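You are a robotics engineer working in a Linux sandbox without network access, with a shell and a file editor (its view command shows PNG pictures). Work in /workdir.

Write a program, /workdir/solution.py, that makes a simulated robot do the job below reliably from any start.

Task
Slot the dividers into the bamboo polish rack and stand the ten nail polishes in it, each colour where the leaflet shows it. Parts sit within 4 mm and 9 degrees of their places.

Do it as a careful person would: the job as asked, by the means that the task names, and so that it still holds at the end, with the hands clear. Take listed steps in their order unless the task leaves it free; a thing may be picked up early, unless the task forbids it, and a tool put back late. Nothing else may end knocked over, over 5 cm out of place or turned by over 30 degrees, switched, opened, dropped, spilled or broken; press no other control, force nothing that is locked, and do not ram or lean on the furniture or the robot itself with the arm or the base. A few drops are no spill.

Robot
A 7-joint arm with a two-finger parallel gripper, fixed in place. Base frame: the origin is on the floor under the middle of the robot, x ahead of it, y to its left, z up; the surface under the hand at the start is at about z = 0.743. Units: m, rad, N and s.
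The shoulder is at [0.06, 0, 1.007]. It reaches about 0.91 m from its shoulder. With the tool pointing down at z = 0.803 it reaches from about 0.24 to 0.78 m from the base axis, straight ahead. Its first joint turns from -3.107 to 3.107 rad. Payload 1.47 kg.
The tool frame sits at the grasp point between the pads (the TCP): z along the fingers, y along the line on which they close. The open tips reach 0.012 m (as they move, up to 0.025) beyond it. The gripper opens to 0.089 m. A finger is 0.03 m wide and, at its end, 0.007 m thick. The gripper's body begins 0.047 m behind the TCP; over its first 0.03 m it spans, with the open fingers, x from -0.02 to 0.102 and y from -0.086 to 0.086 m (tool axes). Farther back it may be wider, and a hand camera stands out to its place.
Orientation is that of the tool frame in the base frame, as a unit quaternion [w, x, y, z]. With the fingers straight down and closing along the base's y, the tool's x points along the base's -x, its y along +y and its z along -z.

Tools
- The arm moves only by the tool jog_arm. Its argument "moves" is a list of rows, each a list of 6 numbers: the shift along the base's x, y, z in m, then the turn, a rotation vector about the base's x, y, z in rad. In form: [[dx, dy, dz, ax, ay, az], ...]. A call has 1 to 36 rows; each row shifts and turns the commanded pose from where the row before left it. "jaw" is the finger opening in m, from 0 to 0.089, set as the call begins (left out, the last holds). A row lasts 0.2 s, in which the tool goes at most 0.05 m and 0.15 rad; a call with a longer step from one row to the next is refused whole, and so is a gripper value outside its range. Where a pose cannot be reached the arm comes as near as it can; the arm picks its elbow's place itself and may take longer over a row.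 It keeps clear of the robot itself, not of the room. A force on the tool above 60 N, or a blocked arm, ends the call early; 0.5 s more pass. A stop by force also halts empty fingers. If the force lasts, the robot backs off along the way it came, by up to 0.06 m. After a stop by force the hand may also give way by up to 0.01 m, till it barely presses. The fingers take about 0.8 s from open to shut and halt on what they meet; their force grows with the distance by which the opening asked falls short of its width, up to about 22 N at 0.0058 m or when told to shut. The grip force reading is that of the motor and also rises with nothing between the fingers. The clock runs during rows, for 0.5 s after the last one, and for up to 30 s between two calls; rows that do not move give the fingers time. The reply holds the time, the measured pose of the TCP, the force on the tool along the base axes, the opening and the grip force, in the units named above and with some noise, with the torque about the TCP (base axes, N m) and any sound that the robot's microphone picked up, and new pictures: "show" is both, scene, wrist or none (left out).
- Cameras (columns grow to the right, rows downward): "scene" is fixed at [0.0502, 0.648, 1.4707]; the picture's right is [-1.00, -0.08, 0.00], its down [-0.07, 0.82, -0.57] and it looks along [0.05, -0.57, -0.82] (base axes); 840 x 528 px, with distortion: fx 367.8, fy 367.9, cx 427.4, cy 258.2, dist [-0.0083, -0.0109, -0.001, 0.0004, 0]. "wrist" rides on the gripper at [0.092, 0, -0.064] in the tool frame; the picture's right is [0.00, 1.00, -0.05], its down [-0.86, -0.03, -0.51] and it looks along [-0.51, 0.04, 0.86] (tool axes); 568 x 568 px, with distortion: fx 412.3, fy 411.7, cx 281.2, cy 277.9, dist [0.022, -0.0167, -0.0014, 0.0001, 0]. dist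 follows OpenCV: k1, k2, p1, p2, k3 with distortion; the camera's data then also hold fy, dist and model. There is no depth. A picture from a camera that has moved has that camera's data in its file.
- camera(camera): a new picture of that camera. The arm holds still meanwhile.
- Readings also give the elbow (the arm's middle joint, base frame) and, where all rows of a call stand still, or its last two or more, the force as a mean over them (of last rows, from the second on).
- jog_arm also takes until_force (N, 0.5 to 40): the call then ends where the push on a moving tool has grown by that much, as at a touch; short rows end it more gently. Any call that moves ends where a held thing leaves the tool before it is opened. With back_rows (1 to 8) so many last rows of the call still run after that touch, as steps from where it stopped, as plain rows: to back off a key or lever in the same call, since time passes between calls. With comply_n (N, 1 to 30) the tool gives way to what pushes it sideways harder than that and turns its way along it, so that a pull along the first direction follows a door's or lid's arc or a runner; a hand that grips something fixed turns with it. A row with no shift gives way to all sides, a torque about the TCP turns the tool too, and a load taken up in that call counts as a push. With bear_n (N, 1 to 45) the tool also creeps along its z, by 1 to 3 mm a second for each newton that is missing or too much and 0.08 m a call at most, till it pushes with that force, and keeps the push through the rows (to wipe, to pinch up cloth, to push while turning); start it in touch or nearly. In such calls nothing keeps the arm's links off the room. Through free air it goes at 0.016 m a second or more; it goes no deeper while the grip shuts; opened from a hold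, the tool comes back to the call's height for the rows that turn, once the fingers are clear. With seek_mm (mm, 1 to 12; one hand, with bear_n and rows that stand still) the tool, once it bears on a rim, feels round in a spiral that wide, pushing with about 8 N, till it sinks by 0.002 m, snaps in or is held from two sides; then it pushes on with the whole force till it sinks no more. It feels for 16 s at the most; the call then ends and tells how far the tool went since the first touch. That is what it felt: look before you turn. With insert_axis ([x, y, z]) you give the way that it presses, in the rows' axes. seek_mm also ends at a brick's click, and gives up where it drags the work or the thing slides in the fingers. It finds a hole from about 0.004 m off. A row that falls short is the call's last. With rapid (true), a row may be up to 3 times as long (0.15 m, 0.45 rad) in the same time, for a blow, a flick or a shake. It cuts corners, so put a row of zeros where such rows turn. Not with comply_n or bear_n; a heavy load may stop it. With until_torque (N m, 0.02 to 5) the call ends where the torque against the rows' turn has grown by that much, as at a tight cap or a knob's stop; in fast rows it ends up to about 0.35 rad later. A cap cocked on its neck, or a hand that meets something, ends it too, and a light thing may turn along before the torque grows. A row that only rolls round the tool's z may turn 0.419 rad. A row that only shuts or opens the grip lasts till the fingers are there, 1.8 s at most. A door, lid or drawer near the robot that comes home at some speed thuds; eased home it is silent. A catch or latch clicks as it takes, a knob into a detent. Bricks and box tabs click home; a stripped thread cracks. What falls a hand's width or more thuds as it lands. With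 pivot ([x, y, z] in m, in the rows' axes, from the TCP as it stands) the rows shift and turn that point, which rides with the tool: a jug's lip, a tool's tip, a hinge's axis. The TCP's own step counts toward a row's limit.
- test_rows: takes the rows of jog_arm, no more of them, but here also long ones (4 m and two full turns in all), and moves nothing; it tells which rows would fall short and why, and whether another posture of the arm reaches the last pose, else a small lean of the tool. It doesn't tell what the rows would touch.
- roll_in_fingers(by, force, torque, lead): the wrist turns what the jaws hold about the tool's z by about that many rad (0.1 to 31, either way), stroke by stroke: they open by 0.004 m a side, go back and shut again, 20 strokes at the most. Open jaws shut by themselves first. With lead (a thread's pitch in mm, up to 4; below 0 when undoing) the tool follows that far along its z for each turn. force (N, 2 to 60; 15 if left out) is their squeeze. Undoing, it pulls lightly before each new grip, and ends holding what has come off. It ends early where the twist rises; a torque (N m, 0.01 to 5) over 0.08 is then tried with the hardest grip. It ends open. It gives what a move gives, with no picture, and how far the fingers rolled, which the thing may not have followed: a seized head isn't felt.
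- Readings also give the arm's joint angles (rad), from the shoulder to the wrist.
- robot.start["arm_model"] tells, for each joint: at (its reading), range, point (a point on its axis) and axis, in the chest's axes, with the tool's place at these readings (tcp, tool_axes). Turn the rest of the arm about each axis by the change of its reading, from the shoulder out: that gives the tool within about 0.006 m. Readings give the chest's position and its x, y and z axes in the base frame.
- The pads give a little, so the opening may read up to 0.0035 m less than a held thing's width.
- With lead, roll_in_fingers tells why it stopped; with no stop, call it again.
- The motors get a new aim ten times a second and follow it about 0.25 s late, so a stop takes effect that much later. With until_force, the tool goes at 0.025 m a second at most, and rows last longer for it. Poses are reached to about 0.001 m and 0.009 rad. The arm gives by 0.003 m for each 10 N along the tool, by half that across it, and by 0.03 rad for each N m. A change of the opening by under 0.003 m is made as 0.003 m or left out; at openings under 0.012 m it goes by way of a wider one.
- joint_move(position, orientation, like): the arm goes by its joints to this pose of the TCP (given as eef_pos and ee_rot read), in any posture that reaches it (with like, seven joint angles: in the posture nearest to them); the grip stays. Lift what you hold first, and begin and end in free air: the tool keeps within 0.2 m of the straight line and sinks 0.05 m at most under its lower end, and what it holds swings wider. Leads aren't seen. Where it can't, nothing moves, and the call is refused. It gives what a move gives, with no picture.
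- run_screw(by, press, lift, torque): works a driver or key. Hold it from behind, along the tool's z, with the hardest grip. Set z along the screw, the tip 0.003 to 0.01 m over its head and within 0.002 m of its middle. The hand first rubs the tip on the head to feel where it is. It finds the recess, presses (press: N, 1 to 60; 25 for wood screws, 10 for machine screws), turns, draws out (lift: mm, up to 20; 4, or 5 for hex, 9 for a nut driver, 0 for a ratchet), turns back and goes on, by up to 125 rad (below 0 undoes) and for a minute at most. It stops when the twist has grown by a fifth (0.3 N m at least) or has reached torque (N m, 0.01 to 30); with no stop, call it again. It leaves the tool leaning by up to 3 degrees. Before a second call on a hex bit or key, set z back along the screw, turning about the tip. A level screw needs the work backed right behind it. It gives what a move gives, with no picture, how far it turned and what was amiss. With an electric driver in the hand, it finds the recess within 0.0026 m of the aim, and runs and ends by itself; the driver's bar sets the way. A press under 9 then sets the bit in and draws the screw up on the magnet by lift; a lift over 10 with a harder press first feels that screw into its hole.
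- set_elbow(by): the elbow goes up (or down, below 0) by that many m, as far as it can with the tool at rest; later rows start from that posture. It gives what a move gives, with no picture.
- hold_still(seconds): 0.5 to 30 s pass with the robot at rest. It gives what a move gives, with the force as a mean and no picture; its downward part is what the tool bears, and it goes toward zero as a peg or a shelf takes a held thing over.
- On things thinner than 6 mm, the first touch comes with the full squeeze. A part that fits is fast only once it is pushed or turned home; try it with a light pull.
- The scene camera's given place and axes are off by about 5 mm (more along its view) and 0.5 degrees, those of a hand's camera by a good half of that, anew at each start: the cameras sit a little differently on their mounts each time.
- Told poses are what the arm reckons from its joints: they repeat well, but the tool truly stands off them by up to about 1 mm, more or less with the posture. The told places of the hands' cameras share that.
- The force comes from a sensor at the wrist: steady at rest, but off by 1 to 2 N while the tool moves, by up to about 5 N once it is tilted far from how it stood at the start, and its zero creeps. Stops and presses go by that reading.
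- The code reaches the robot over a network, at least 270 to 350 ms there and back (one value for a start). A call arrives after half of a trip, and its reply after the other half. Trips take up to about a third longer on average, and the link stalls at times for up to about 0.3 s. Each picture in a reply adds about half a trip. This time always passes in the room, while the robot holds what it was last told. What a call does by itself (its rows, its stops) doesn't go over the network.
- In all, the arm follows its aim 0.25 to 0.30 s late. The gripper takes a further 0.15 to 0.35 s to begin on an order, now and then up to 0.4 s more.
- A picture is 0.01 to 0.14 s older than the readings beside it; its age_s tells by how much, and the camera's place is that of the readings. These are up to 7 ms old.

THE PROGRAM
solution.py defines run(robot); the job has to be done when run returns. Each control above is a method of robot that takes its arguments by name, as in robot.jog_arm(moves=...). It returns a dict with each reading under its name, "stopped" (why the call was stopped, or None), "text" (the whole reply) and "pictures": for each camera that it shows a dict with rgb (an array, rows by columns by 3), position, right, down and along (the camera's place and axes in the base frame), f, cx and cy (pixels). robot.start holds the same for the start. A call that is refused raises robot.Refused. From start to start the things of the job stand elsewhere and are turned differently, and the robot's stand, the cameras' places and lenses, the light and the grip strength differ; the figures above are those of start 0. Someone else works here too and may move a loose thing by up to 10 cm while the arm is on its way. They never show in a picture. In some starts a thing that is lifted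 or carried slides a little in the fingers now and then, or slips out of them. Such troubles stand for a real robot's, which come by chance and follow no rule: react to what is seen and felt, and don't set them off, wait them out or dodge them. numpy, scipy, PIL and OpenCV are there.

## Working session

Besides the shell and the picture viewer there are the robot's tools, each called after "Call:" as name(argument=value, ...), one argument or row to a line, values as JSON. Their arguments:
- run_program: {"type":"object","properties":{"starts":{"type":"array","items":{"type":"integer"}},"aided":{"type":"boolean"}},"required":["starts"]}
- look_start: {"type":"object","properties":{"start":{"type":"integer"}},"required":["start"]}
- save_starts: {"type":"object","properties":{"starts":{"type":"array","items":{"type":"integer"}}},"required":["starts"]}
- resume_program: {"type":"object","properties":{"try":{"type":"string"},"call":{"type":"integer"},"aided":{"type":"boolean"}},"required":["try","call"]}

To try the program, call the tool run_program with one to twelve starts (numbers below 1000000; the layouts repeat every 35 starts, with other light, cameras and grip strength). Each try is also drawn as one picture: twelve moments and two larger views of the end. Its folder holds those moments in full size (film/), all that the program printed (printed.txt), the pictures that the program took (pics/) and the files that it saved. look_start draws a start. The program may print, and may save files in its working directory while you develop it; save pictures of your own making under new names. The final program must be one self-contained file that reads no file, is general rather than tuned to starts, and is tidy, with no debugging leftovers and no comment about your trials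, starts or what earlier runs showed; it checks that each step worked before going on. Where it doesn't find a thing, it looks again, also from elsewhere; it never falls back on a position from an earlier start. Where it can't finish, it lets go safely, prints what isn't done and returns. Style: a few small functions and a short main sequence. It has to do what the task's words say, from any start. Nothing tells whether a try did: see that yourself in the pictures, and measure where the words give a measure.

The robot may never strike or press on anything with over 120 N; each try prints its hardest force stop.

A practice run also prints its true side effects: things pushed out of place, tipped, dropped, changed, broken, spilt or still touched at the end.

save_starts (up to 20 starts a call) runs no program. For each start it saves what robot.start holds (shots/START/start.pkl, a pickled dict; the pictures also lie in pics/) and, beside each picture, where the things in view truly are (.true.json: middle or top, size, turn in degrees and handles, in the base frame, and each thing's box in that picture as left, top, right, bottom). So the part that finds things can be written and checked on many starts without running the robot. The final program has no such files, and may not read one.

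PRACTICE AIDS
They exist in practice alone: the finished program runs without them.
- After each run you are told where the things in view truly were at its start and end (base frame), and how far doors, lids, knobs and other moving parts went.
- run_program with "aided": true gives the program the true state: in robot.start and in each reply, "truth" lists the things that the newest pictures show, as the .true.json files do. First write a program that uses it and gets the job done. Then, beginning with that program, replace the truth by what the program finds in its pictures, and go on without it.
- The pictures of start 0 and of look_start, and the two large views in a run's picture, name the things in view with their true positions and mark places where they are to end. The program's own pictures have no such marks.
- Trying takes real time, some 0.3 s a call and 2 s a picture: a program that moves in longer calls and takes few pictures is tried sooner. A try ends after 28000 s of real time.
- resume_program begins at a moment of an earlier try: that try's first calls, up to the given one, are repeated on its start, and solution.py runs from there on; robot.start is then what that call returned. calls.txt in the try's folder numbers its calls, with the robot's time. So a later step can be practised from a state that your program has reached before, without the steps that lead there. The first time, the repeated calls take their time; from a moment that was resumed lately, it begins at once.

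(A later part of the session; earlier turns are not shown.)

```bash
cd /workdir && sed -n 1060,1360p solution.py; awk 'length>120' solution.py | wc -l; grep -n -i -E "truth|trace|open\(|debug|start [0-9]" solution.py
```

```text
# ---------------------------------------------------------------- looking

def look_round(arm, rack):
    """Pictures of the rack from its four sides."""
    middle = rack[:3, 3] + Z * RACK_TOP
    sides = sorted(wrapped(heading(rack[:3, 0]) - azimuth(middle) + degrees(0, 360, 90)))
    return [arm.look_at(middle + 0.04 * level(azimuth(middle) + side), 0.25, np.clip(side, -2.5, 2.5))
            for side in sides]


def look_over(arm, scene, shift):
    """Pictures of the whole work place, in a near and a far row."""
    turns = np.linspace(-0.8, 0.8, 6) + shift
    return [arm.look_at(around(radius + shift / 4, scene.facing + turn, scene.table), distance, shift, lean)
            for radius, distance, lean, row in ((0.48, 0.38, 0.4, 1.1 * turns), (0.72, 0.39, 0.55, turns[::-1]))
            for turn in row]


def find_rack(arm):
    """The rough pose of the rack."""
    stances = [stance for scale in (0.94, 0.98, 1.02, 1.06) for stance in turned(30, np.pi, scale)]
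    first = azimuth(arm.tool[:3, 3]) / 2
    for radius, turn in itertools.product((0.58, 0.46, 0.7), sorted(degrees(-80, 81, 20), key=abs)):
        if abs(first + turn) < 1.3:
            view = arm.look_at(around(radius, first + turn, TABLE), 0.39, lean=0.5)
            tiles = sector(TABLE, 0.3, 0.85, first + turn, 0.35)
            for score, rack in search(RACK_SKETCH, stances, [view], tiles, (0.01, 0.01, 0, 0, 0, 0.1, 0.05), 10):
                if score > 0.6:
                    return rack
    raise Trouble("the rack is not to be seen")


def measure_rack(arm, rack):
    """The scene with the rack's exact pose and size, its label in front; this also corrects the camera's mount."""
    def model(x, view):
        return nudged(rack, x[:3], Z * x[3], 1 + x[4]), view.camera @ pose(x[5:8], x[8:])
    middle, facing = rack[:3, 3], azimuth(rack[:3, 3])
    views = [arm.look_at(middle + 0.12 * level(facing + turn), 0.39, lean=lean)
             for turn, lean in ((1.6, 0.5), (0, 0.75), (-1.6, 0.5))]
    views += look_round(arm, rack)
    spreads = [0.01] * 3 + [0.05, 0.03] + [0.003] * 3 + [0.005] * 3
    x = fit(RACK, views, model, spreads, (14, 12, 10, 8, 6, 4, 3, 2, 1.5, 1, 1))
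    scene = Scene(model(x, views[0])[0])
    arm.mount[:] = arm.mount @ pose(x[5:8], x[8:])
    if min(agreement(RACK, scene.rack, group) for group in (views[:3], views[3:5], views[5:])) < 0.5:
        arm.mount[:] = np.eye(4)
        raise Trouble("the pictures of the rack do not agree")
    scene.rack = max(scene.rack, scene.rack @ pose(turn=Z * np.pi), key=lambda way: scene.label_signs(way, views))
    arm.safe_height = scene.table + 0.135
    return scene


def read_leaflet(arm, scene):
    """Look for the leaflet beyond the rack, more widely each time, until its colours are read."""
    views, height = [], scene.table + PLAN_HEIGHT
    rows = {0.88: (0.1, -0.1, -0.25), 0.98: (-0.4, -0.15, 0.0, 0.3), 0.78: (0.5, 0.2, -0.05, -0.55)}
    for radius, turns in rows.items():
        views += [arm.look_at(around(radius, scene.facing + turn, height), 0.4, 2.2, 0.35) for turn in turns]
        scene.read_leaflet(views)
        if scene.wanted is not None:
            return
    raise Trouble("the leaflet cannot be read")


def watch_rack(arm, scene):
    """Pictures from all round the rack, which is searched for if it has been moved."""
    for attempt in range(3):
        views = look_round(arm, scene.rack)
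        if scene.follow_rack(views):
            return views
        scene.search_rack(views + look_over(arm, scene, 0) if attempt else views)
    raise Trouble("the rack is not where it was")


def take_stock(arm, scene):
    """See afresh what sits in the rack and where all else is."""
    scene.things = [thing for thing in scene.things if thing.seat is not None or thing.shape is LEAFLET]
    views = watch_rack(arm, scene)
    for number in range(len(SEATS)):
        scene.check_seat(number, views)
    for shift, least in ((0, 0.65), (0.16, 0.6), (-0.16, 0.56)) if scene.open_seats() else ():
        views += look_over(arm, scene, shift)
        if scene.find_parts(views, least):
            break
    scene.assign_goals()


# ---------------------------------------------------------------- handling

BESIDE = np.array([(0, 0), (0, 0), (2, 0), (-2, 0), (0, 2.5), (0, -2.5),
                   (4, 0), (-4, 0), (1, 1), (-1, -1), (2.5, -2.5), (-2.5, 2.5)]) / 1000


def close_in(arm, scene, part, grip):
    """Bring the open hand over the part, seeing on the way down exactly where it is now."""
    arm.jaw(grip.opening)
    views = []
    for height in (0.11, 0.04):
        arm.approach(rigid(part.pose) @ grip.tool, height)
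        views.append(arm.look())
        score, part.pose = relocate(part.shape, part.pose, views, scene.obstacles(part))
        if min(score, agreement(part.shape, part.pose, views[-1:], scene.obstacles(part))) < 0.4:
            raise Trouble("a part is not where it was")


def take_hold(arm, scene, part, grip):
    """Shut the fingers on the part; gives what the empty hand weighed."""
    close_in(arm, scene, part, grip)
    tool = rigid(part.pose) @ grip.tool
    arm.approach(tool, 0.035)
    empty = arm.weight
    if arm.feel(tool, 5.0) > 0.004:
        scene.bumps.append(tool)
        raise Trouble("the fingers met something")
    if part.shape in DIVIDERS and grip.width > 2 * THICK:
        arm.pinch()
    else:
        arm.jaw(0)
    if arm.gap < grip.width - 0.0025:
        let_go(arm, grip.opening)
        raise Trouble("the fingers did not close on the part")
    return empty


def pick(arm, scene, part, grip):
    """Take the part and lift it off."""
    empty = take_hold(arm, scene, part, grip)
    tool = rigid(part.pose) @ grip.tool
    arm.load, arm.held = part, np.linalg.inv(grip.settled) @ pose(scale=scene.scale)
    scene.things.remove(part)
    arm.jog(nudged(tool, Z * 0.02), step=0.005)
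    if arm.weight > empty + 2.4:
        scene.bumps.append(tool)
        raise Trouble("a part does not come free")
    if arm.gap > grip.width + 0.003:
        raise Trouble("a part sits askew in the fingers")


def seen_in_hand(view, shape, held):
    """The pose of a held part in the tool's frame, after what it may have slid between the pads.

    A twist about the part's own upright hardly shows in its outline, so only half of it is trusted."""
    def slid(x):
        return pose(x[:3] + pads, Y * x[3]) @ pose(-pads) @ held @ pose(turn=Z * x[4])

    def fitted(start):
        x = start + fit(shape, [view], lambda x, _: (view.tool @ slid(start + x), view.camera),
                        spreads * [1, 1, 0.5, 0.3, 1], (6, 4, 3, 2, 1.5))
        doubt = 0.012 * np.linalg.norm(x / spreads) + 0.02 * start.any()
        return agreement(shape, view.tool @ slid(x), [view]) - doubt, slid(x * [1, 1, 1, 1, 0.5])
    shape, pads = IN_HAND[shape], Z * 0.018
    spreads = np.array([0.0007, 0.0005, 0.003, 0.01, 0.1] if shape is BOTTLE else [0.001, 0.0007, 0.002, 0.02, 0.005])
    turns = box((-0.06, 0, 0.06), (-0.15, 0, 0.15), [0]) if shape is BOTTLE else box(np.arange(-9, 10) * 0.02, [0], [0])
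    slides = (0, 0.002, 0.004, 0.007, 0.011, 0.015, 0.019, 0.023)
    starts = [np.r_[-view.tool[2, :3] * slide, turn[:2]] for slide in slides for turn in turns]
    score, place = max(map(fitted, starts), key=lambda pair: pair[0])
    return place if score > 0.35 else held


def let_go(arm, opening):
    arm.load = None
    arm.jaw(opening)
    arm.jog(nudged(arm.tool, way_out(arm.tool) * 0.03), step=0.008)
    arm.rise()


def set_aside(arm, scene, part, move):
    """Carry the part to a free place and put it down by touch."""
    pick(arm, scene, part, move.grip)
    arm.approach(move.goal @ np.linalg.inv(arm.held), 0.05)
    arm.held = seen_in_hand(arm.look(), part.shape, arm.held)
    tool = move.goal @ np.linalg.inv(arm.held)
    arm.jog(nudged(tool, Z * 0.015))
    if arm.feel(nudged(tool, -Z * 0.005), 3.0) > 0.012:
        raise Trouble("the spot for a part is not free")
    let_go(arm, move.grip.opening)
    part.pose, part.seat, part.moves = move.goal, None, part.moves + 1
    scene.things.append(part)


def draw_nearer(arm, scene, divider, move):
    """Slide a tray toward the robot by the divider that stands in it."""
    take_hold(arm, scene, divider, move.grip)
    arm.feel(nudged(arm.tool, (move.goal - divider.pose)[:3, 3]), 15.0)
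    scene.tray_drawn = True
    let_go(arm, move.grip.opening)
    take_stock(arm, scene)


def line_up(arm, scene, seat, held, height):
    """Bring the load over its seat and see where both are, from all round if the rack seems to have been moved."""
    arm.approach(scene.rack @ seat @ np.linalg.inv(arm.held), height)
    for _ in range(2):
        view = arm.look()
        arm.held = seen_in_hand(view, arm.load.shape, held)
        view.cover(arm.load.shape.solids, arm.tool @ arm.held, 8)
        if scene.follow_rack([view]):
            return
        watch_rack(arm, scene)
        arm.approach(scene.rack @ seat @ np.linalg.inv(arm.held), height)


def insert(arm, scene, part, move):
    """Carry the part to its seat and ease it in, trying a little beside it where it meets an edge."""
    seat, clear = np.linalg.inv(scene.rack) @ move.goal, DIVIDER_TOP * scene.scale + 0.012
    pick(arm, scene, part, move.grip)
    held = arm.held
    line_up(arm, scene, seat, held, 0.13)
    for x, y in BESIDE:
        line_up(arm, scene, seat, held, clear)
        tool = scene.rack @ seat @ pose((x, y, 0)) @ np.linalg.inv(arm.held)
        arm.jog(nudged(tool, Z * (clear - 0.003)))
        if arm.feel(nudged(tool, -Z * 0.002)) < 0.016:
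            let_go(arm, move.grip.opening)
            part.pose, part.seat = scene.rack @ seat, part.goal
            scene.things.append(part)
            return
    raise Trouble(f"{SEATS[part.goal].name} does not go in")


def make_room(arm, scene, parts):
    """Move one of the parts to where it is easier to take, or else a bottle that is in its way."""
    def choices():
        yield from ((part, ()) for part in parts if part.moves < (1 if stands(part.pose) else 2))
        reserved = room_needed(scene, parts[0])
        bottles = [bottle for bottle in scene.loose(BOTTLE) if bottle is not parts[0] and bottle.moves < 2]
        gaps = {bottle: BOTTLE.distance(apply(np.linalg.inv(bottle.pose), reserved)).min() for bottle in bottles}
        yield from ((bottle, reserved) for bottle in sorted(gaps, key=gaps.get) if gaps[bottle] < 0.02)
    for thing, reserved in choices():
        move = move_aside(scene, thing, reserved)
        if move.grip:
            carry_out = draw_nearer if thing.shape in DIVIDERS and stands(thing.pose) else set_aside
            return carry_out(arm, scene, thing, move)
    raise Trouble(f"there is no safe grip for {SEATS[parts[0].goal].name}")


def next_step(arm, scene):
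    """Seat one part of the leaflet's first unfinished step, or prepare for that."""
    first = SEATS[scene.open_seats()[0]]
    parts = [thing for thing in scene.things
             if thing.goal not in (None, thing.seat) and SEATS[thing.goal].step == first.step]
    strays = [bottle for bottle in scene.all(BOTTLE) if bottle.seat not in (None, bottle.goal)]
    if not parts:
        raise Trouble(f"{first.name} is not to be seen")
    for part in [] if strays else parts:
        move = move_to_seat(scene, part)
        if move.grip:
            return insert(arm, scene, part, move)
    return make_room(arm, scene, strays or parts)


def back_off(arm):
    """Put what the hand holds back where it was taken from, or else down where it is, and lift the hand clear."""
    with contextlib.suppress(Trouble):
        if arm.load is not None:
            arm.approach(nudged(arm.load.pose @ np.linalg.inv(arm.held), Z * 0.02), 0)
    with contextlib.suppress(Trouble):
        if arm.load is not None:
            for _ in range(4):
                if arm.feel(nudged(arm.tool, -Z * 0.06)) > 0.005:
                    break
            let_go(arm, min(OPEN, arm.gap + 0.012))
    with contextlib.suppress(Trouble):
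        arm.rise(0.08)


# ---------------------------------------------------------------- the job

def assemble(arm, scene):
    """Look afresh and seat what is not seated yet; True if that look showed the job done."""
    if scene.wanted is None:
        read_leaflet(arm, scene)
    take_stock(arm, scene)
    done = not scene.open_seats()
    while scene.open_seats():
        next_step(arm, scene)
    return done


def run(robot):
    arm, scene, done, trouble, setbacks = Arm(robot), None, False, "it did not hold", collections.Counter()
    while not done and max(setbacks.values(), default=0) < 6:
        try:
            scene = scene or measure_rack(arm, find_rack(arm))
            done = assemble(arm, scene)
        except (Trouble, robot.Refused) as error:
            trouble = error
        back_off(arm)
        left = ", ".join(SEATS[k].name for k in scene.open_seats()) if scene else "everything"
        setbacks[left] += 1
    if done:
        print("The dividers and the polishes sit in the rack as the leaflet shows.")
    else:
        print(f"Not done ({trouble}): {left or 'the last check'}")
0
```

Call:
run_program(
  starts=[603,604,605,606,607,608,609,610,611,612,613,614],
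)

```text
start 603: the program ran to its end; ended at 835 s after 473 calls; force stops 0; side effects: none; picture: runs/023_start603/film.png
truly, at the start (base frame, m): bamboo polish rack middle [0.644, -0.229, 0.757], turned -87.0 degrees; long divider middle [0.695, -0.51, 0.762], turned 74.0 degrees; short divider middle [0.63, 0.086, 0.762], turned 100.0 degrees; short divider middle [0.68, 0.096, 0.762], turned 100.0 degrees; short divider middle [0.65, -0.025, 0.762], turned 100.0 degrees; short divider middle [0.7, -0.015, 0.762], turned 100.0 degrees; black nail polish middle [0.581, 0.041, 0.795], turned 168.0 degrees; pink nail polish middle [0.509, -0.543, 0.795], turned -21.0 degrees; purple nail polish middle [0.589, -0.592, 0.795], turned -27.0 degrees; red nail polish middle [0.527, -0.086, 0.795], turned 77.0 degrees; green nail polish middle [0.483, 0.005, 0.795], turned -120.0 degrees; teal nail polish middle [0.562, -0.416, 0.795], turned -100.0 degrees; yellow nail polish middle [0.533, -0.488, 0.795], turned 124.0 degrees; blue nail polish middle [0.582, -0.052, 0.795], turned -56.0 degrees; orange nail polish middle [0.493, 0.065, 0.795], turned 135.0 degrees; white nail polish middle [0.745, -0.461, 0.795], turned -126.0 degrees
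truly, at the end (base frame, m): bamboo polish rack middle [0.644, -0.229, 0.757], turned -87.0 degrees; long divider middle [0.644, -0.229, 0.768], turned 93.0 degrees; short divider middle [0.645, -0.248, 0.768], turned -177.0 degrees; short divider middle [0.643, -0.21, 0.768], turned -177.0 degrees; short divider middle [0.648, -0.286, 0.768], turned -177.0 degrees; short divider middle [0.642, -0.173, 0.768], turned -177.0 degrees; black nail polish middle [0.659, -0.153, 0.79], turned 93.0 degrees; pink nail polish middle [0.661, -0.191, 0.79], turned 3.0 degrees; purple nail polish middle [0.664, -0.228, 0.79], turned -87.0 degrees; red nail polish middle [0.665, -0.265, 0.79], turned 3.0 degrees; green nail polish middle [0.667, -0.303, 0.79], turned -177.0 degrees; teal nail polish middle [0.623, -0.155, 0.79], turned -87.0 degrees; yellow nail polish middle [0.624, -0.193, 0.79], turned -178.0 degrees; blue nail polish middle [0.626, -0.23, 0.79], turned -176.0 degrees; orange nail polish middle [0.627, -0.267, 0.79], turned 92.0 degrees; white nail polish middle [0.629, -0.305, 0.79], turned -88.0 degrees
The dividers and the polishes sit in the rack as the leaflet shows.

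start 604: the program ran to its end; ended at 820 s after 470 calls; force stops 0; side effects: none; picture: runs/023_start604/film.png
truly, at the start (base frame, m): bamboo polish rack middle [0.57, 0.348, 0.763], turned 75.0 degrees; long divider middle [0.799, 0.259, 0.768], turned 143.0 degrees; short divider middle [0.351, 0.566, 0.768], turned 154.0 degrees; short divider middle [0.375, 0.614, 0.768], turned 154.0 degrees; short divider middle [0.457, 0.514, 0.768], turned 154.0 degrees; short divider middle [0.481, 0.562, 0.768], turned 154.0 degrees; pink nail polish middle [0.747, -0.009, 0.786], turned 18.0 degrees; black nail polish middle [0.634, 0.106, 0.786], turned 164.0 degrees; orange nail polish middle [0.393, 0.379, 0.802], turned -141.0 degrees; purple nail polish middle [0.257, 0.464, 0.802], turned -154.0 degrees; teal nail polish middle [0.368, 0.46, 0.802], turned -129.0 degrees; red nail polish middle [0.716, 0.212, 0.802], turned 103.0 degrees; blue nail polish middle [0.839, 0.119, 0.802], turned 76.0 degrees; yellow nail polish middle [0.32, 0.414, 0.802], turned 108.0 degrees; green nail polish middle [0.435, 0.334, 0.802], turned 72.0 degrees; white nail polish middle [0.642, 0.163, 0.802], turned -38.0 degrees
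truly, at the end (base frame, m): bamboo polish rack middle [0.57, 0.348, 0.763], turned 75.0 degrees; long divider middle [0.569, 0.348, 0.775], turned -105.0 degrees; short divider middle [0.564, 0.33, 0.775], turned 165.0 degrees; short divider middle [0.574, 0.367, 0.775], turned 165.0 degrees; short divider middle [0.554, 0.292, 0.775], turned 165.0 degrees; short divider middle [0.584, 0.405, 0.775], turned 165.0 degrees; pink nail polish middle [0.531, 0.278, 0.797], turned 75.0 degrees; black nail polish middle [0.541, 0.316, 0.797], turned 166.0 degrees; orange nail polish middle [0.55, 0.354, 0.797], turned 164.0 degrees; purple nail polish middle [0.561, 0.391, 0.797], turned 165.0 degrees; teal nail polish middle [0.571, 0.429, 0.797], turned -105.0 degrees; red nail polish middle [0.568, 0.268, 0.797], turned 74.0 degrees; blue nail polish middle [0.579, 0.304, 0.797], turned 165.0 degrees; yellow nail polish middle [0.589, 0.343, 0.797], turned 164.0 degrees; green nail polish middle [0.599, 0.381, 0.797], turned 75.0 degrees; white nail polish middle [0.609, 0.419, 0.797], turned -15.0 degrees
The dividers and the polishes sit in the rack as the leaflet shows.

start 605: the program ran to its end; ended at 732 s after 410 calls; force stops 0; side effects: none; picture: runs/023_start605/film.png
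truly, at the start (base frame, m): bamboo polish rack middle [0.47, 0.21, 0.764], turned -30.0 degrees; long divider middle [0.739, 0.132, 0.769], turned 140.0 degrees; short divider middle [0.361, 0.501, 0.769], turned 120.0 degrees; short divider middle [0.406, 0.526, 0.769], turned 120.0 degrees; short divider middle [0.417, 0.403, 0.769], turned 120.0 degrees; short divider middle [0.461, 0.428, 0.769], turned 120.0 degrees; black nail polish middle [0.627, 0.03, 0.802], turned -154.0 degrees; pink nail polish middle [0.684, -0.121, 0.787], turned 124.0 degrees; purple nail polish middle [0.524, 0.409, 0.787], turned -39.0 degrees; red nail polish middle [0.285, 0.387, 0.802], turned 5.0 degrees; green nail polish middle [0.554, 0.062, 0.802], turned 7.0 degrees; teal nail polish middle [0.381, 0.34, 0.802], turned 66.0 degrees; yellow nail polish middle [0.354, 0.447, 0.802], turned -146.0 degrees; blue nail polish middle [0.258, 0.442, 0.802], turned 0.0 degrees; orange nail polish middle [0.598, -0.052, 0.787], turned 87.0 degrees; white nail polish middle [0.719, -0.018, 0.802], turned 128.0 degrees
truly, at the end (base frame, m): bamboo polish rack middle [0.469, 0.21, 0.764], turned -30.0 degrees; long divider middle [0.469, 0.211, 0.776], turned 150.0 degrees; short divider middle [0.485, 0.201, 0.776], turned -120.0 degrees; short divider middle [0.454, 0.22, 0.776], turned 60.0 degrees; short divider middle [0.518, 0.182, 0.776], turned -120.0 degrees; short divider middle [0.421, 0.238, 0.776], turned 60.0 degrees; black nail polish middle [0.414, 0.264, 0.797], turned -120.0 degrees; pink nail polish middle [0.447, 0.245, 0.797], turned 150.0 degrees; purple nail polish middle [0.48, 0.227, 0.797], turned -119.0 degrees; red nail polish middle [0.512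, 0.208, 0.797], turned -30.0 degrees; green nail polish middle [0.545, 0.19, 0.797], turned -30.0 degrees; teal nail polish middle [0.396, 0.232, 0.797], turned 60.0 degrees; yellow nail polish middle [0.428, 0.213, 0.797], turned -119.0 degrees; blue nail polish middle [0.461, 0.195, 0.797], turned -121.0 degrees; orange nail polish middle [0.494, 0.176, 0.797], turned 150.0 degrees; white nail polish middle [0.526, 0.157, 0.797], turned 151.0 degrees
The dividers and the polishes sit in the rack as the leaflet shows.

start 606: the program ran to its end; ended at 910 s after 516 calls; force stops 0; side effects: none; picture: runs/023_start606/film.png
truly, at the start (base frame, m): bamboo polish rack middle [0.581, 0.372, 0.759], turned 50.0 degrees; long divider middle [0.811, 0.238, 0.765], turned -40.0 degrees; short divider middle [0.378, 0.574, 0.765], turned -40.0 degrees; short divider middle [0.412, 0.615, 0.765], turned -40.0 degrees; short divider middle [0.468, 0.499, 0.765], turned -40.0 degrees; short divider middle [0.502, 0.54, 0.765], turned -40.0 degrees; purple nail polish middle [0.352, 0.403, 0.799], turned -60.0 degrees; yellow nail polish middle [0.351, 0.509, 0.799], turned -54.0 degrees; black nail polish middle [0.65, 0.094, 0.783], turned 22.0 degrees; orange nail polish middle [0.759, 0.154, 0.799], turned -29.0 degrees; teal nail polish middle [0.444, 0.445, 0.799], turned 22.0 degrees; green nail polish middle [0.607, 0.177, 0.799], turned 162.0 degrees; blue nail polish middle [0.701, 0.023, 0.783], turned -152.0 degrees; red nail polish middle [0.271, 0.478, 0.799], turned -28.0 degrees; pink nail polish middle [0.815, -0.005, 0.783], turned 67.0 degrees; white nail polish middle [0.543, 0.486, 0.799], turned 57.0 degrees
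truly, at the end (base frame, m): bamboo polish rack middle [0.581, 0.372, 0.759], turned 50.0 degrees; long divider middle [0.581, 0.372, 0.771], turned 50.0 degrees; short divider middle [0.568, 0.357, 0.771], turned 140.0 degrees; short divider middle [0.594, 0.387, 0.771], turned -40.0 degrees; short divider middle [0.544, 0.327, 0.771], turned 140.0 degrees; short divider middle [0.619, 0.417, 0.771], turned 140.0 degrees; purple nail polish middle [0.516, 0.325, 0.793], turned -40.0 degrees; yellow nail polish middle [0.541, 0.355, 0.793], turned -39.0 degrees; black nail polish middle [0.565, 0.386, 0.793], turned 51.0 degrees; orange nail polish middle [0.591, 0.415, 0.793], turned -40.0 degrees; teal nail polish middle [0.616, 0.444, 0.793], turned 51.0 degrees; green nail polish middle [0.546, 0.3, 0.793], turned 141.0 degrees; blue nail polish middle [0.572, 0.33, 0.793], turned -130.0 degrees; red nail polish middle [0.596, 0.359, 0.793], turned -39.0 degrees; pink nail polish middle [0.621, 0.389, 0.793], turned 49.0 degrees; white nail polish middle [0.646, 0.42, 0.793], turned 55.0 degrees
The dividers and the polishes sit in the rack as the leaflet shows.

start 607: the program ran to its end; ended at 754 s after 433 calls; force stops 0; side effects: none; picture: runs/023_start607/film.png
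truly, at the start (base frame, m): bamboo polish rack middle [0.628, 0.303, 0.753], turned -39.0 degrees; long divider middle [0.824, 0.119, 0.757], turned 122.0 degrees; short divider middle [0.449, 0.548, 0.757], turned 128.0 degrees; short divider middle [0.488, 0.578, 0.757], turned 128.0 degrees; short divider middle [0.515, 0.462, 0.757], turned 128.0 degrees; short divider middle [0.554, 0.492, 0.757], turned 128.0 degrees; yellow nail polish middle [0.449, 0.394, 0.789], turned -71.0 degrees; blue nail polish middle [0.736, 0.056, 0.789], turned -31.0 degrees; teal nail polish middle [0.317, 0.487, 0.789], turned 104.0 degrees; orange nail polish middle [0.69, 0.007, 0.789], turned -121.0 degrees; green nail polish middle [0.853, 0.122, 0.789], turned -9.0 degrees; red nail polish middle [0.414, 0.354, 0.789], turned 159.0 degrees; pink nail polish middle [0.792, -0.074, 0.774], turned -100.0 degrees; black nail polish middle [0.621, -0.009, 0.774], turned 161.0 degrees; purple nail polish middle [0.482, 0.259, 0.751], turned -27.0 degrees; white nail polish middle [0.401, 0.484, 0.789], turned -13.0 degrees
truly, at the end (base frame, m): bamboo polish rack middle [0.628, 0.303, 0.753], turned -39.0 degrees; long divider middle [0.629, 0.304, 0.763], turned 141.0 degrees; short divider middle [0.586, 0.338, 0.763], turned 51.0 degrees; short divider middle [0.643, 0.292, 0.763], turned -129.0 degrees; short divider middle [0.614, 0.315, 0.763], turned 51.0 degrees; short divider middle [0.671, 0.27, 0.763], turned 51.0 degrees; yellow nail polish middle [0.584, 0.363, 0.784], turned -39.0 degrees; blue nail polish middle [0.612, 0.34, 0.784], turned -39.0 degrees; teal nail polish middle [0.639, 0.318, 0.784], turned 51.0 degrees; orange nail polish middle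 [0.669, 0.295, 0.784], turned -129.0 degrees; green nail polish middle [0.696, 0.272, 0.784], turned -40.0 degrees; red nail polish middle [0.561, 0.336, 0.784], turned 141.0 degrees; pink nail polish middle [0.589, 0.312, 0.784], turned -39.0 degrees; black nail polish middle [0.617, 0.29, 0.784], turned -130.0 degrees; purple nail polish middle [0.644, 0.267, 0.784], turned 51.0 degrees; white nail polish middle [0.673, 0.244, 0.784], turned -38.0 degrees
The dividers and the polishes sit in the rack as the leaflet shows.

start 608: the program ran to its end; ended at 702 s after 410 calls; force stops 0; side effects: none; picture: runs/023_start608/film.png
truly, at the start (base frame, m): bamboo polish rack middle [0.467, 0.273, 0.749], turned -97.0 degrees; long divider middle [0.69, 0.17, 0.754], turned 131.0 degrees; short divider middle [0.311, 0.512, 0.754], turned 128.0 degrees; short divider middle [0.348, 0.541, 0.754], turned -51.0 degrees; short divider middle [0.374, 0.433, 0.754], turned 128.0 degrees; short divider middle [0.411, 0.461, 0.754], turned 128.0 degrees; purple nail polish middle [0.291, 0.347, 0.783], turned -162.0 degrees; black nail polish middle [0.553, 0.028, 0.769], turned 142.0 degrees; pink nail polish middle [0.577, -0.069, 0.769], turned -127.0 degrees; blue nail polish middle [0.594, 0.213, 0.783], turned 145.0 degrees; teal nail polish middle [0.24, 0.417, 0.783], turned 121.0 degrees; red nail polish middle [0.328, 0.422, 0.783], turned -96.0 degrees; green nail polish middle [0.608, 0.108, 0.783], turned 48.0 degrees; orange nail polish middle [0.714, -0.041, 0.769], turned -61.0 degrees; yellow nail polish middle [0.289, 0.475, 0.783], turned 39.0 degrees; white nail polish middle [0.195, 0.451, 0.783], turned -24.0 degrees
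truly, at the end (base frame, m): bamboo polish rack middle [0.467, 0.273, 0.749], turned -97.0 degrees; long divider middle [0.467, 0.273, 0.759], turned -97.0 degrees; short divider middle [0.466, 0.256, 0.759], turned 174.0 degrees; short divider middle [0.473, 0.323, 0.759], turned -7.0 degrees; short divider middle [0.462, 0.222, 0.759], turned -6.0 degrees; short divider middle [0.469, 0.29, 0.759], turned -7.0 degrees; purple nail polish middle [0.491, 0.338, 0.779], turned 173.0 degrees; black nail polish middle [0.488, 0.305, 0.779], turned 173.0 degrees; pink nail polish middle [0.484, 0.27, 0.779], turned -97.0 degrees; blue nail polish middle [0.481, 0.237, 0.779], turned 173.0 degrees; teal nail polish middle [0.477, 0.204, 0.779], turned 83.0 degrees; red nail polish middle [0.459, 0.342, 0.779], turned -97.0 degrees; green nail polish middle [0.454, 0.307, 0.779], turned 83.0 degrees; orange nail polish middle [0.45, 0.275, 0.779], turned -7.0 degrees; yellow nail polish middle [0.446, 0.241, 0.779], turned -7.0 degrees; white nail polish middle [0.443, 0.206, 0.779], turned -96.0 degrees
The dividers and the polishes sit in the rack as the leaflet shows.

start 609: the program ran to its end; ended at 1008 s after 535 calls; force stops 0; side effects: none; picture: runs/023_start609/film.png
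truly, at the start (base frame, m): bamboo polish rack middle [0.407, 0.351, 0.747], turned 35.0 degrees; long divider middle [0.673, 0.227, 0.752], turned 126.0 degrees; short divider middle [0.241, 0.615, 0.752], turned 125.0 degrees; short divider middle [0.28, 0.643, 0.752], turned 125.0 degrees; short divider middle [0.302, 0.528, 0.752], turned 125.0 degrees; short divider middle [0.341, 0.555, 0.752], turned 125.0 degrees; teal nail polish middle [0.13, 0.566, 0.782], turned -169.0 degrees; red nail polish middle [0.167, 0.481, 0.782], turned -46.0 degrees; black nail polish middle [0.543, 0.128, 0.782], turned 92.0 degrees; pink nail polish middle [0.557, 0.033, 0.768], turned 127.0 degrees; yellow nail polish middle [0.669, 0.143, 0.782], turned 11.0 degrees; blue nail polish middle [0.536, 0.17, 0.782], turned 119.0 degrees; green nail polish middle [0.684, 0.279, 0.782], turned -153.0 degrees; purple nail polish middle [0.242, 0.478, 0.782], turned 138.0 degrees; orange nail polish middle [0.172, 0.58, 0.782], turned -73.0 degrees; white nail polish middle [0.193, 0.431, 0.782], turned 37.0 degrees
truly, at the end (base frame, m): bamboo polish rack middle [0.408, 0.352, 0.747], turned 35.0 degrees; long divider middle [0.408, 0.352, 0.757], turned -145.0 degrees; short divider middle [0.452, 0.383, 0.757], turned 125.0 degrees; short divider middle [0.422, 0.363, 0.757], turned -55.0 degrees; short divider middle [0.394, 0.342, 0.757], turned 125.0 degrees; short divider middle [0.365, 0.322, 0.757], turned 125.0 degrees; teal nail polish middle [0.341, 0.327, 0.778], turned 124.0 degrees; red nail polish middle [0.369, 0.347, 0.778], turned -55.0 degrees; black nail polish middle [0.397, 0.367, 0.778], turned 125.0 degrees; pink nail polish middle [0.426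, 0.387, 0.778], turned 126.0 degrees; yellow nail polish middle [0.457, 0.408, 0.778], turned 35.0 degrees; blue nail polish middle [0.36, 0.298, 0.778], turned 124.0 degrees; green nail polish middle [0.39, 0.317, 0.778], turned -54.0 degrees; purple nail polish middle [0.418, 0.337, 0.778], turned 126.0 degrees; orange nail polish middle [0.448, 0.358, 0.778], turned -55.0 degrees; white nail polish middle [0.476, 0.378, 0.778], turned 35.0 degrees
The dividers and the polishes sit in the rack as the leaflet shows.

start 610: the program ran to its end; ended at 886 s after 496 calls; force stops 0; side effects: none; picture: runs/023_start610/film.png
truly, at the start (base frame, m): bamboo polish rack middle [0.477, 0.35, 0.755], turned -36.0 degrees; long divider middle [0.693, 0.229, 0.76], turned 141.0 degrees; short divider middle [0.284, 0.587, 0.76], turned 136.0 degrees; short divider middle [0.32, 0.623, 0.76], turned 136.0 degrees; short divider middle [0.365, 0.508, 0.76], turned 136.0 degrees; short divider middle [0.4, 0.545, 0.76], turned 136.0 degrees; purple nail polish middle [0.317, 0.453, 0.792], turned 111.0 degrees; black nail polish middle [0.27, 0.508, 0.792], turned -106.0 degrees; pink nail polish middle [0.628, -0.022, 0.777], turned 74.0 degrees; blue nail polish middle [0.692, 0.178, 0.792], turned -59.0 degrees; teal nail polish middle [0.718, 0.135, 0.792], turned 13.0 degrees; red nail polish middle [0.16, 0.518, 0.792], turned 149.0 degrees; green nail polish middle [0.521, 0.18, 0.792], turned -115.0 degrees; orange nail polish middle [0.588, 0.032, 0.777], turned 153.0 degrees; yellow nail polish middle [0.246, 0.443, 0.792], turned 152.0 degrees; white nail polish middle [0.289, 0.361, 0.792], turned 156.0 degrees
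truly, at the end (base frame, m): bamboo polish rack middle [0.479, 0.351, 0.754], turned -36.0 degrees; long divider middle [0.48, 0.351, 0.766], turned 144.0 degrees; short divider middle [0.434, 0.384, 0.766], turned 54.0 degrees; short divider middle [0.526, 0.318, 0.766], turned 54.0 degrees; short divider middle [0.495, 0.34, 0.766], turned 54.0 degrees; short divider middle [0.465, 0.362, 0.766], turned 54.0 degrees; purple nail polish middle [0.431, 0.411, 0.787], turned 54.0 degrees; black nail polish middle [0.461, 0.388, 0.787], turned 144.0 degrees; pink nail polish middle [0.491, 0.366, 0.787], turned 54.0 degrees; blue nail polish middle [0.522, 0.345, 0.787], turned -35.0 degrees; teal nail polish middle [0.551, 0.323, 0.787], turned -36.0 degrees; red nail polish middle [0.408, 0.38, 0.787], turned 144.0 degrees; green nail polish middle [0.439, 0.358, 0.787], turned -35.0 degrees; orange nail polish middle [0.469, 0.336, 0.787], turned -127.0 degrees; yellow nail polish middle [0.499, 0.314, 0.787], turned 144.0 degrees; white nail polish middle [0.53, 0.292, 0.787], turned 144.0 degrees
The dividers and the polishes sit in the rack as the leaflet shows.

start 611: the program ran to its end; ended at 739 s after 420 calls; force stops 0; side effects: none; picture: runs/023_start611/film.png
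truly, at the start (base frame, m): bamboo polish rack middle [0.624, 0.354, 0.757], turned -132.0 degrees; long divider middle [0.82, 0.208, 0.762], turned 148.0 degrees; short divider middle [0.39, 0.538, 0.762], turned 132.0 degrees; short divider middle [0.427, 0.571, 0.762], turned 132.0 degrees; short divider middle [0.464, 0.456, 0.762], turned 132.0 degrees; short divider middle [0.501, 0.489, 0.762], turned 132.0 degrees; purple nail polish middle [0.555, 0.48, 0.779], turned 123.0 degrees; yellow nail polish middle [0.29, 0.458, 0.794], turned 174.0 degrees; black nail polish middle [0.713, 0.022, 0.779], turned -72.0 degrees; orange nail polish middle [0.401, 0.434, 0.794], turned 14.0 degrees; teal nail polish middle [0.897, 0.117, 0.794], turned 124.0 degrees; green nail polish middle [0.434, 0.365, 0.794], turned -98.0 degrees; blue nail polish middle [0.675, 0.101, 0.794], turned -77.0 degrees; red nail polish middle [0.303, 0.404, 0.794], turned -130.0 degrees; pink nail polish middle [0.793, -0.012, 0.779], turned 40.0 degrees; white nail polish middle [0.659, 0.132, 0.794], turned 96.0 degrees
truly, at the end (base frame, m): bamboo polish rack middle [0.624, 0.354, 0.757], turned -133.0 degrees; long divider middle [0.625, 0.354, 0.768], turned -133.0 degrees; short divider middle [0.588, 0.314, 0.768], turned -43.0 degrees; short divider middle [0.662, 0.394, 0.768], turned -43.0 degrees; short divider middle [0.613, 0.341, 0.768], turned -43.0 degrees; short divider middle [0.637, 0.367, 0.768], turned -42.0 degrees; purple nail polish middle [0.687, 0.396, 0.789], turned 138.0 degrees; yellow nail polish middle [0.663, 0.369, 0.789], turned 137.0 degrees; black nail polish middle [0.639, 0.342, 0.789], turned -42.0 degrees; orange nail polish middle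 [0.614, 0.315, 0.789], turned -43.0 degrees; teal nail polish middle [0.59, 0.289, 0.789], turned 47.0 degrees; green nail polish middle [0.661, 0.42, 0.789], turned -133.0 degrees; blue nail polish middle [0.636, 0.393, 0.789], turned -42.0 degrees; red nail polish middle [0.612, 0.366, 0.789], turned -132.0 degrees; pink nail polish middle [0.587, 0.34, 0.789], turned 137.0 degrees; white nail polish middle [0.562, 0.312, 0.789], turned 137.0 degrees
The dividers and the polishes sit in the rack as the leaflet shows.

start 612: the program ran to its end; ended at 747 s after 410 calls; force stops 0; side effects: none; picture: runs/023_start612/film.png
truly, at the start (base frame, m): bamboo polish rack middle [0.483, 0.288, 0.75], turned 8.0 degrees; long divider middle [0.68, 0.168, 0.755], turned 134.0 degrees; short divider middle [0.282, 0.539, 0.755], turned 126.0 degrees; short divider middle [0.321, 0.567, 0.755], turned 126.0 degrees; short divider middle [0.343, 0.454, 0.755], turned 126.0 degrees; short divider middle [0.382, 0.482, 0.755], turned 126.0 degrees; yellow nail polish middle [0.177, 0.467, 0.786], turned -122.0 degrees; blue nail polish middle [0.692, -0.016, 0.771], turned 38.0 degrees; teal nail polish middle [0.266, 0.345, 0.786], turned 173.0 degrees; orange nail polish middle [0.216, 0.4, 0.786], turned 168.0 degrees; green nail polish middle [0.712, 0.192, 0.786], turned -148.0 degrees; red nail polish middle [0.535, 0.085, 0.786], turned -87.0 degrees; pink nail polish middle [0.577, -0.021, 0.771], turned -114.0 degrees; black nail polish middle [0.519, 0.011, 0.771], turned -1.0 degrees; purple nail polish middle [0.265, 0.423, 0.786], turned 28.0 degrees; white nail polish middle [0.252, 0.496, 0.786], turned -79.0 degrees
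truly, at the end (base frame, m): bamboo polish rack middle [0.483, 0.287, 0.75], turned 8.0 degrees; long divider middle [0.484, 0.288, 0.761], turned -172.0 degrees; short divider middle [0.501, 0.29, 0.761], turned -82.0 degrees; short divider middle [0.536, 0.295, 0.761], turned -82.0 degrees; short divider middle [0.466, 0.285, 0.761], turned 98.0 degrees; short divider middle [0.432, 0.281, 0.761], turned 98.0 degrees; yellow nail polish middle [0.412, 0.296, 0.781], turned -172.0 degrees; blue nail polish middle [0.447, 0.3, 0.781], turned 8.0 degrees; teal nail polish middle [0.481, 0.306, 0.781], turned -172.0 degrees; orange nail polish middle [0.516, 0.31, 0.781], turned 98.0 degrees; green nail polish middle [0.549, 0.315, 0.781], turned -172.0 degrees; red nail polish middle [0.418, 0.261, 0.781], turned -84.0 degrees; pink nail polish middle [0.452, 0.266, 0.781], turned -83.0 degrees; black nail polish middle [0.487, 0.271, 0.781], turned 8.0 degrees; purple nail polish middle [0.521, 0.276, 0.781], turned 4.0 degrees; white nail polish middle [0.554, 0.28, 0.781], turned -83.0 degrees
The dividers and the polishes sit in the rack as the leaflet shows.

start 613: the program ran to its end; ended at 836 s after 481 calls; force stops 0; side effects: none; picture: runs/023_start613/film.png
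truly, at the start (base frame, m): bamboo polish rack middle [0.574, 0.216, 0.747], turned -61.0 degrees; long divider middle [0.805, 0.099, 0.752], turned 140.0 degrees; short divider middle [0.449, 0.503, 0.752], turned 123.0 degrees; short divider middle [0.49, 0.529, 0.752], turned 123.0 degrees; short divider middle [0.507, 0.414, 0.752], turned 123.0 degrees; short divider middle [0.547, 0.441, 0.752], turned 123.0 degrees; pink nail polish middle [0.717, -0.114, 0.768], turned -70.0 degrees; black nail polish middle [0.649, 0.021, 0.782], turned 25.0 degrees; orange nail polish middle [0.453, 0.416, 0.782], turned 76.0 degrees; purple nail polish middle [0.834, 0.009, 0.782], turned 172.0 degrees; teal nail polish middle [0.407, 0.296, 0.782], turned -59.0 degrees; red nail polish middle [0.383, 0.378, 0.782], turned -87.0 degrees; blue nail polish middle [0.676, -0.081, 0.768], turned 49.0 degrees; yellow nail polish middle [0.371, 0.339, 0.782], turned 35.0 degrees; green nail polish middle [0.819, 0.262, 0.746], turned -134.0 degrees; white nail polish middle [0.328, 0.441, 0.782], turned 98.0 degrees
truly, at the end (base frame, m): bamboo polish rack middle [0.574, 0.216, 0.747], turned -61.0 degrees; long divider middle [0.575, 0.217, 0.758], turned -61.0 degrees; short divider middle [0.6, 0.171, 0.758], turned -151.0 degrees; short divider middle [0.583, 0.201, 0.758], turned -151.0 degrees; short divider middle [0.549, 0.263, 0.758], turned 29.0 degrees; short divider middle [0.566, 0.232, 0.758], turned 29.0 degrees; pink nail polish middle [0.554, 0.286, 0.778], turned -61.0 degrees; black nail polish middle [0.574, 0.255, 0.778], turned 120.0 degrees; orange nail polish middle [0.591, 0.225, 0.778], turned 29.0 degrees; purple nail polish middle [0.607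, 0.195, 0.778], turned 120.0 degrees; teal nail polish middle [0.626, 0.163, 0.778], turned -151.0 degrees; red nail polish middle [0.525, 0.27, 0.778], turned -150.0 degrees; blue nail polish middle [0.543, 0.238, 0.778], turned -60.0 degrees; yellow nail polish middle [0.56, 0.208, 0.778], turned 29.0 degrees; green nail polish middle [0.578, 0.177, 0.778], turned 28.0 degrees; white nail polish middle [0.594, 0.148, 0.778], turned 29.0 degrees
The dividers and the polishes sit in the rack as the leaflet shows.

start 614: the program ran to its end; ended at 744 s after 418 calls; force stops 0; side effects: none; picture: runs/023_start614/film.png
truly, at the start (base frame, m): bamboo polish rack middle [0.584, 0.38, 0.749], turned -7.0 degrees; long divider middle [0.773, 0.206, 0.754], turned 147.0 degrees; short divider middle [0.418, 0.61, 0.754], turned 120.0 degrees; short divider middle [0.459, 0.634, 0.754], turned 120.0 degrees; short divider middle [0.471, 0.518, 0.754], turned -60.0 degrees; short divider middle [0.513, 0.542, 0.754], turned 120.0 degrees; black nail polish middle [0.727, 0.161, 0.785], turned 45.0 degrees; pink nail polish middle [0.743, -0.033, 0.77], turned -107.0 degrees; purple nail polish middle [0.435, 0.446, 0.785], turned 37.0 degrees; red nail polish middle [0.781, 0.08, 0.785], turned -59.0 degrees; green nail polish middle [0.307, 0.521, 0.785], turned 120.0 degrees; teal nail polish middle [0.39, 0.368, 0.77], turned -32.0 degrees; yellow nail polish middle [0.597, 0.118, 0.785], turned 72.0 degrees; blue nail polish middle [0.621, 0.043, 0.77], turned -168.0 degrees; orange nail polish middle [0.286, 0.563, 0.785], turned 155.0 degrees; white nail polish middle [0.353, 0.462, 0.785], turned 120.0 degrees
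truly, at the end (base frame, m): bamboo polish rack middle [0.585, 0.38, 0.749], turned -7.0 degrees; long divider middle [0.585, 0.381, 0.759], turned 173.0 degrees; short divider middle [0.638, 0.375, 0.759], turned 84.0 degrees; short divider middle [0.533, 0.387, 0.759], turned 83.0 degrees; short divider middle [0.603, 0.379, 0.759], turned -97.0 degrees; short divider middle [0.568, 0.383, 0.759], turned 83.0 degrees; black nail polish middle [0.517, 0.406, 0.78], turned 83.0 degrees; pink nail polish middle [0.553, 0.403, 0.78], turned 174.0 degrees; purple nail polish middle [0.588, 0.398, 0.78], turned -6.0 degrees; red nail polish middle [0.623, 0.395, 0.78], turned -96.0 degrees; green nail polish middle [0.657, 0.39, 0.78], turned 83.0 degrees; teal nail polish middle [0.513, 0.372, 0.78], turned -6.0 degrees; yellow nail polish middle [0.548, 0.368, 0.78], turned 83.0 degrees; blue nail polish middle [0.583, 0.362, 0.78], turned 175.0 degrees; orange nail polish middle [0.619, 0.36, 0.78], turned 83.0 degrees; white nail polish middle [0.654, 0.355, 0.78], turned 173.0 degrees
The dividers and the polishes sit in the rack as the leaflet shows.
```

```bash
cd /workdir; cp solution.py tmp/solution_v5_final.py; ls runs/023_start606 | head -20; ls runs/023_start606/film; head -c 600 runs/023_start606/calls.txt; cat chk.py; grep -l "truly" -r runs/023_start606 2>/dev/null | head
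```

```text
calls.txt
film
film.png
pics
printed.txt
solution.py
00_0s.png
01_27s.png
02_70s.png
03_95s.png
04_126s.png
05_188s.png
06_297s.png
07_369s.png
08_458s.png
09_565s.png
10_790s.png
11_910s.png
1 3.8 s joint_move
2 4.8 s jog_arm
3 5.2 s camera
4 8.6 s joint_move
5 9.6 s jog_arm
6 10.0 s camera
7 14.6 s joint_move
8 16.5 s jog_arm
9 16.8 s camera
10 20.6 s joint_move
11 21.7 s jog_arm
12 22.0 s camera
13 24.0 s joint_move
14 25.1 s jog_arm
15 25.4 s camera
16 27.1 s joint_move
17 28.2 s jog_arm
18 28.6 s camera
19 32.6 s joint_move
20 33.6 s jog_arm
21 34.0 s camera
22 36.5 s joint_move
23 37.6 s jog_arm
24 38.0 s camera
25 41.0 s joint_move
26 42.0 s jog_arm
27 42.4 s camera
28 45.4 s joint_move
29 46.4 s jog_arm
30 46.7 s camera
31 49.5 s joint_move
32 50.6 s jog_arm
33 50.9 s camerexec(open('/workdir/dev.py').read())
for d in sorted(glob.glob('/workdir/runs/%s_*'%sys.argv[1])):
    J=calls(d); T=[l['truth'] for l in J['log'] if l.get('truth') and sum('polish' in t['name'] and 'tray' not in t['name'] or 'divider' in t['name'] for t in l['truth'])==16]
    out=d[-12:]
    if T:
        T=[t for t in T[-1] if 'tray' not in t['name']]; r=T[0]; s=r['size'][2]/.034
        s=float(re.search(r'scale (\S+)',open(d+'/trace.txt').read())[1]); R=true_pose(r,s); P=[apply(np.linalg.inv(R),t['centre']) for t in T[1:16]]; P[1:5]=sorted(P[1:5],key=lambda p:p[0])
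        e=[np.linalg.norm(p-apply(q.pose,q.shape.middle))*1000 for p,q in zip(P,SEATS)]
        out+=' max %.1f mm %.0f deg'%(max(e),max(abs(wrapped(t['yaw']-r['yaw'],90)) for t in T[1:16]))
    tr=open(d+'/trace.txt').read().split('\n'); last=''
    print(out)
    for l in tr:
        if 'INSERT' in l or 'ASIDE' in l: last=' '.join(l.split()[:4]); nf=0
        if l.startswith('  feel'):
            nf+=1
            if nf==3: print('    retry in',last)
        if 'TROUBLE' in l or 'REFUSED' in l or l.startswith('   !'): print('   ',last,'|',l[:110])
```

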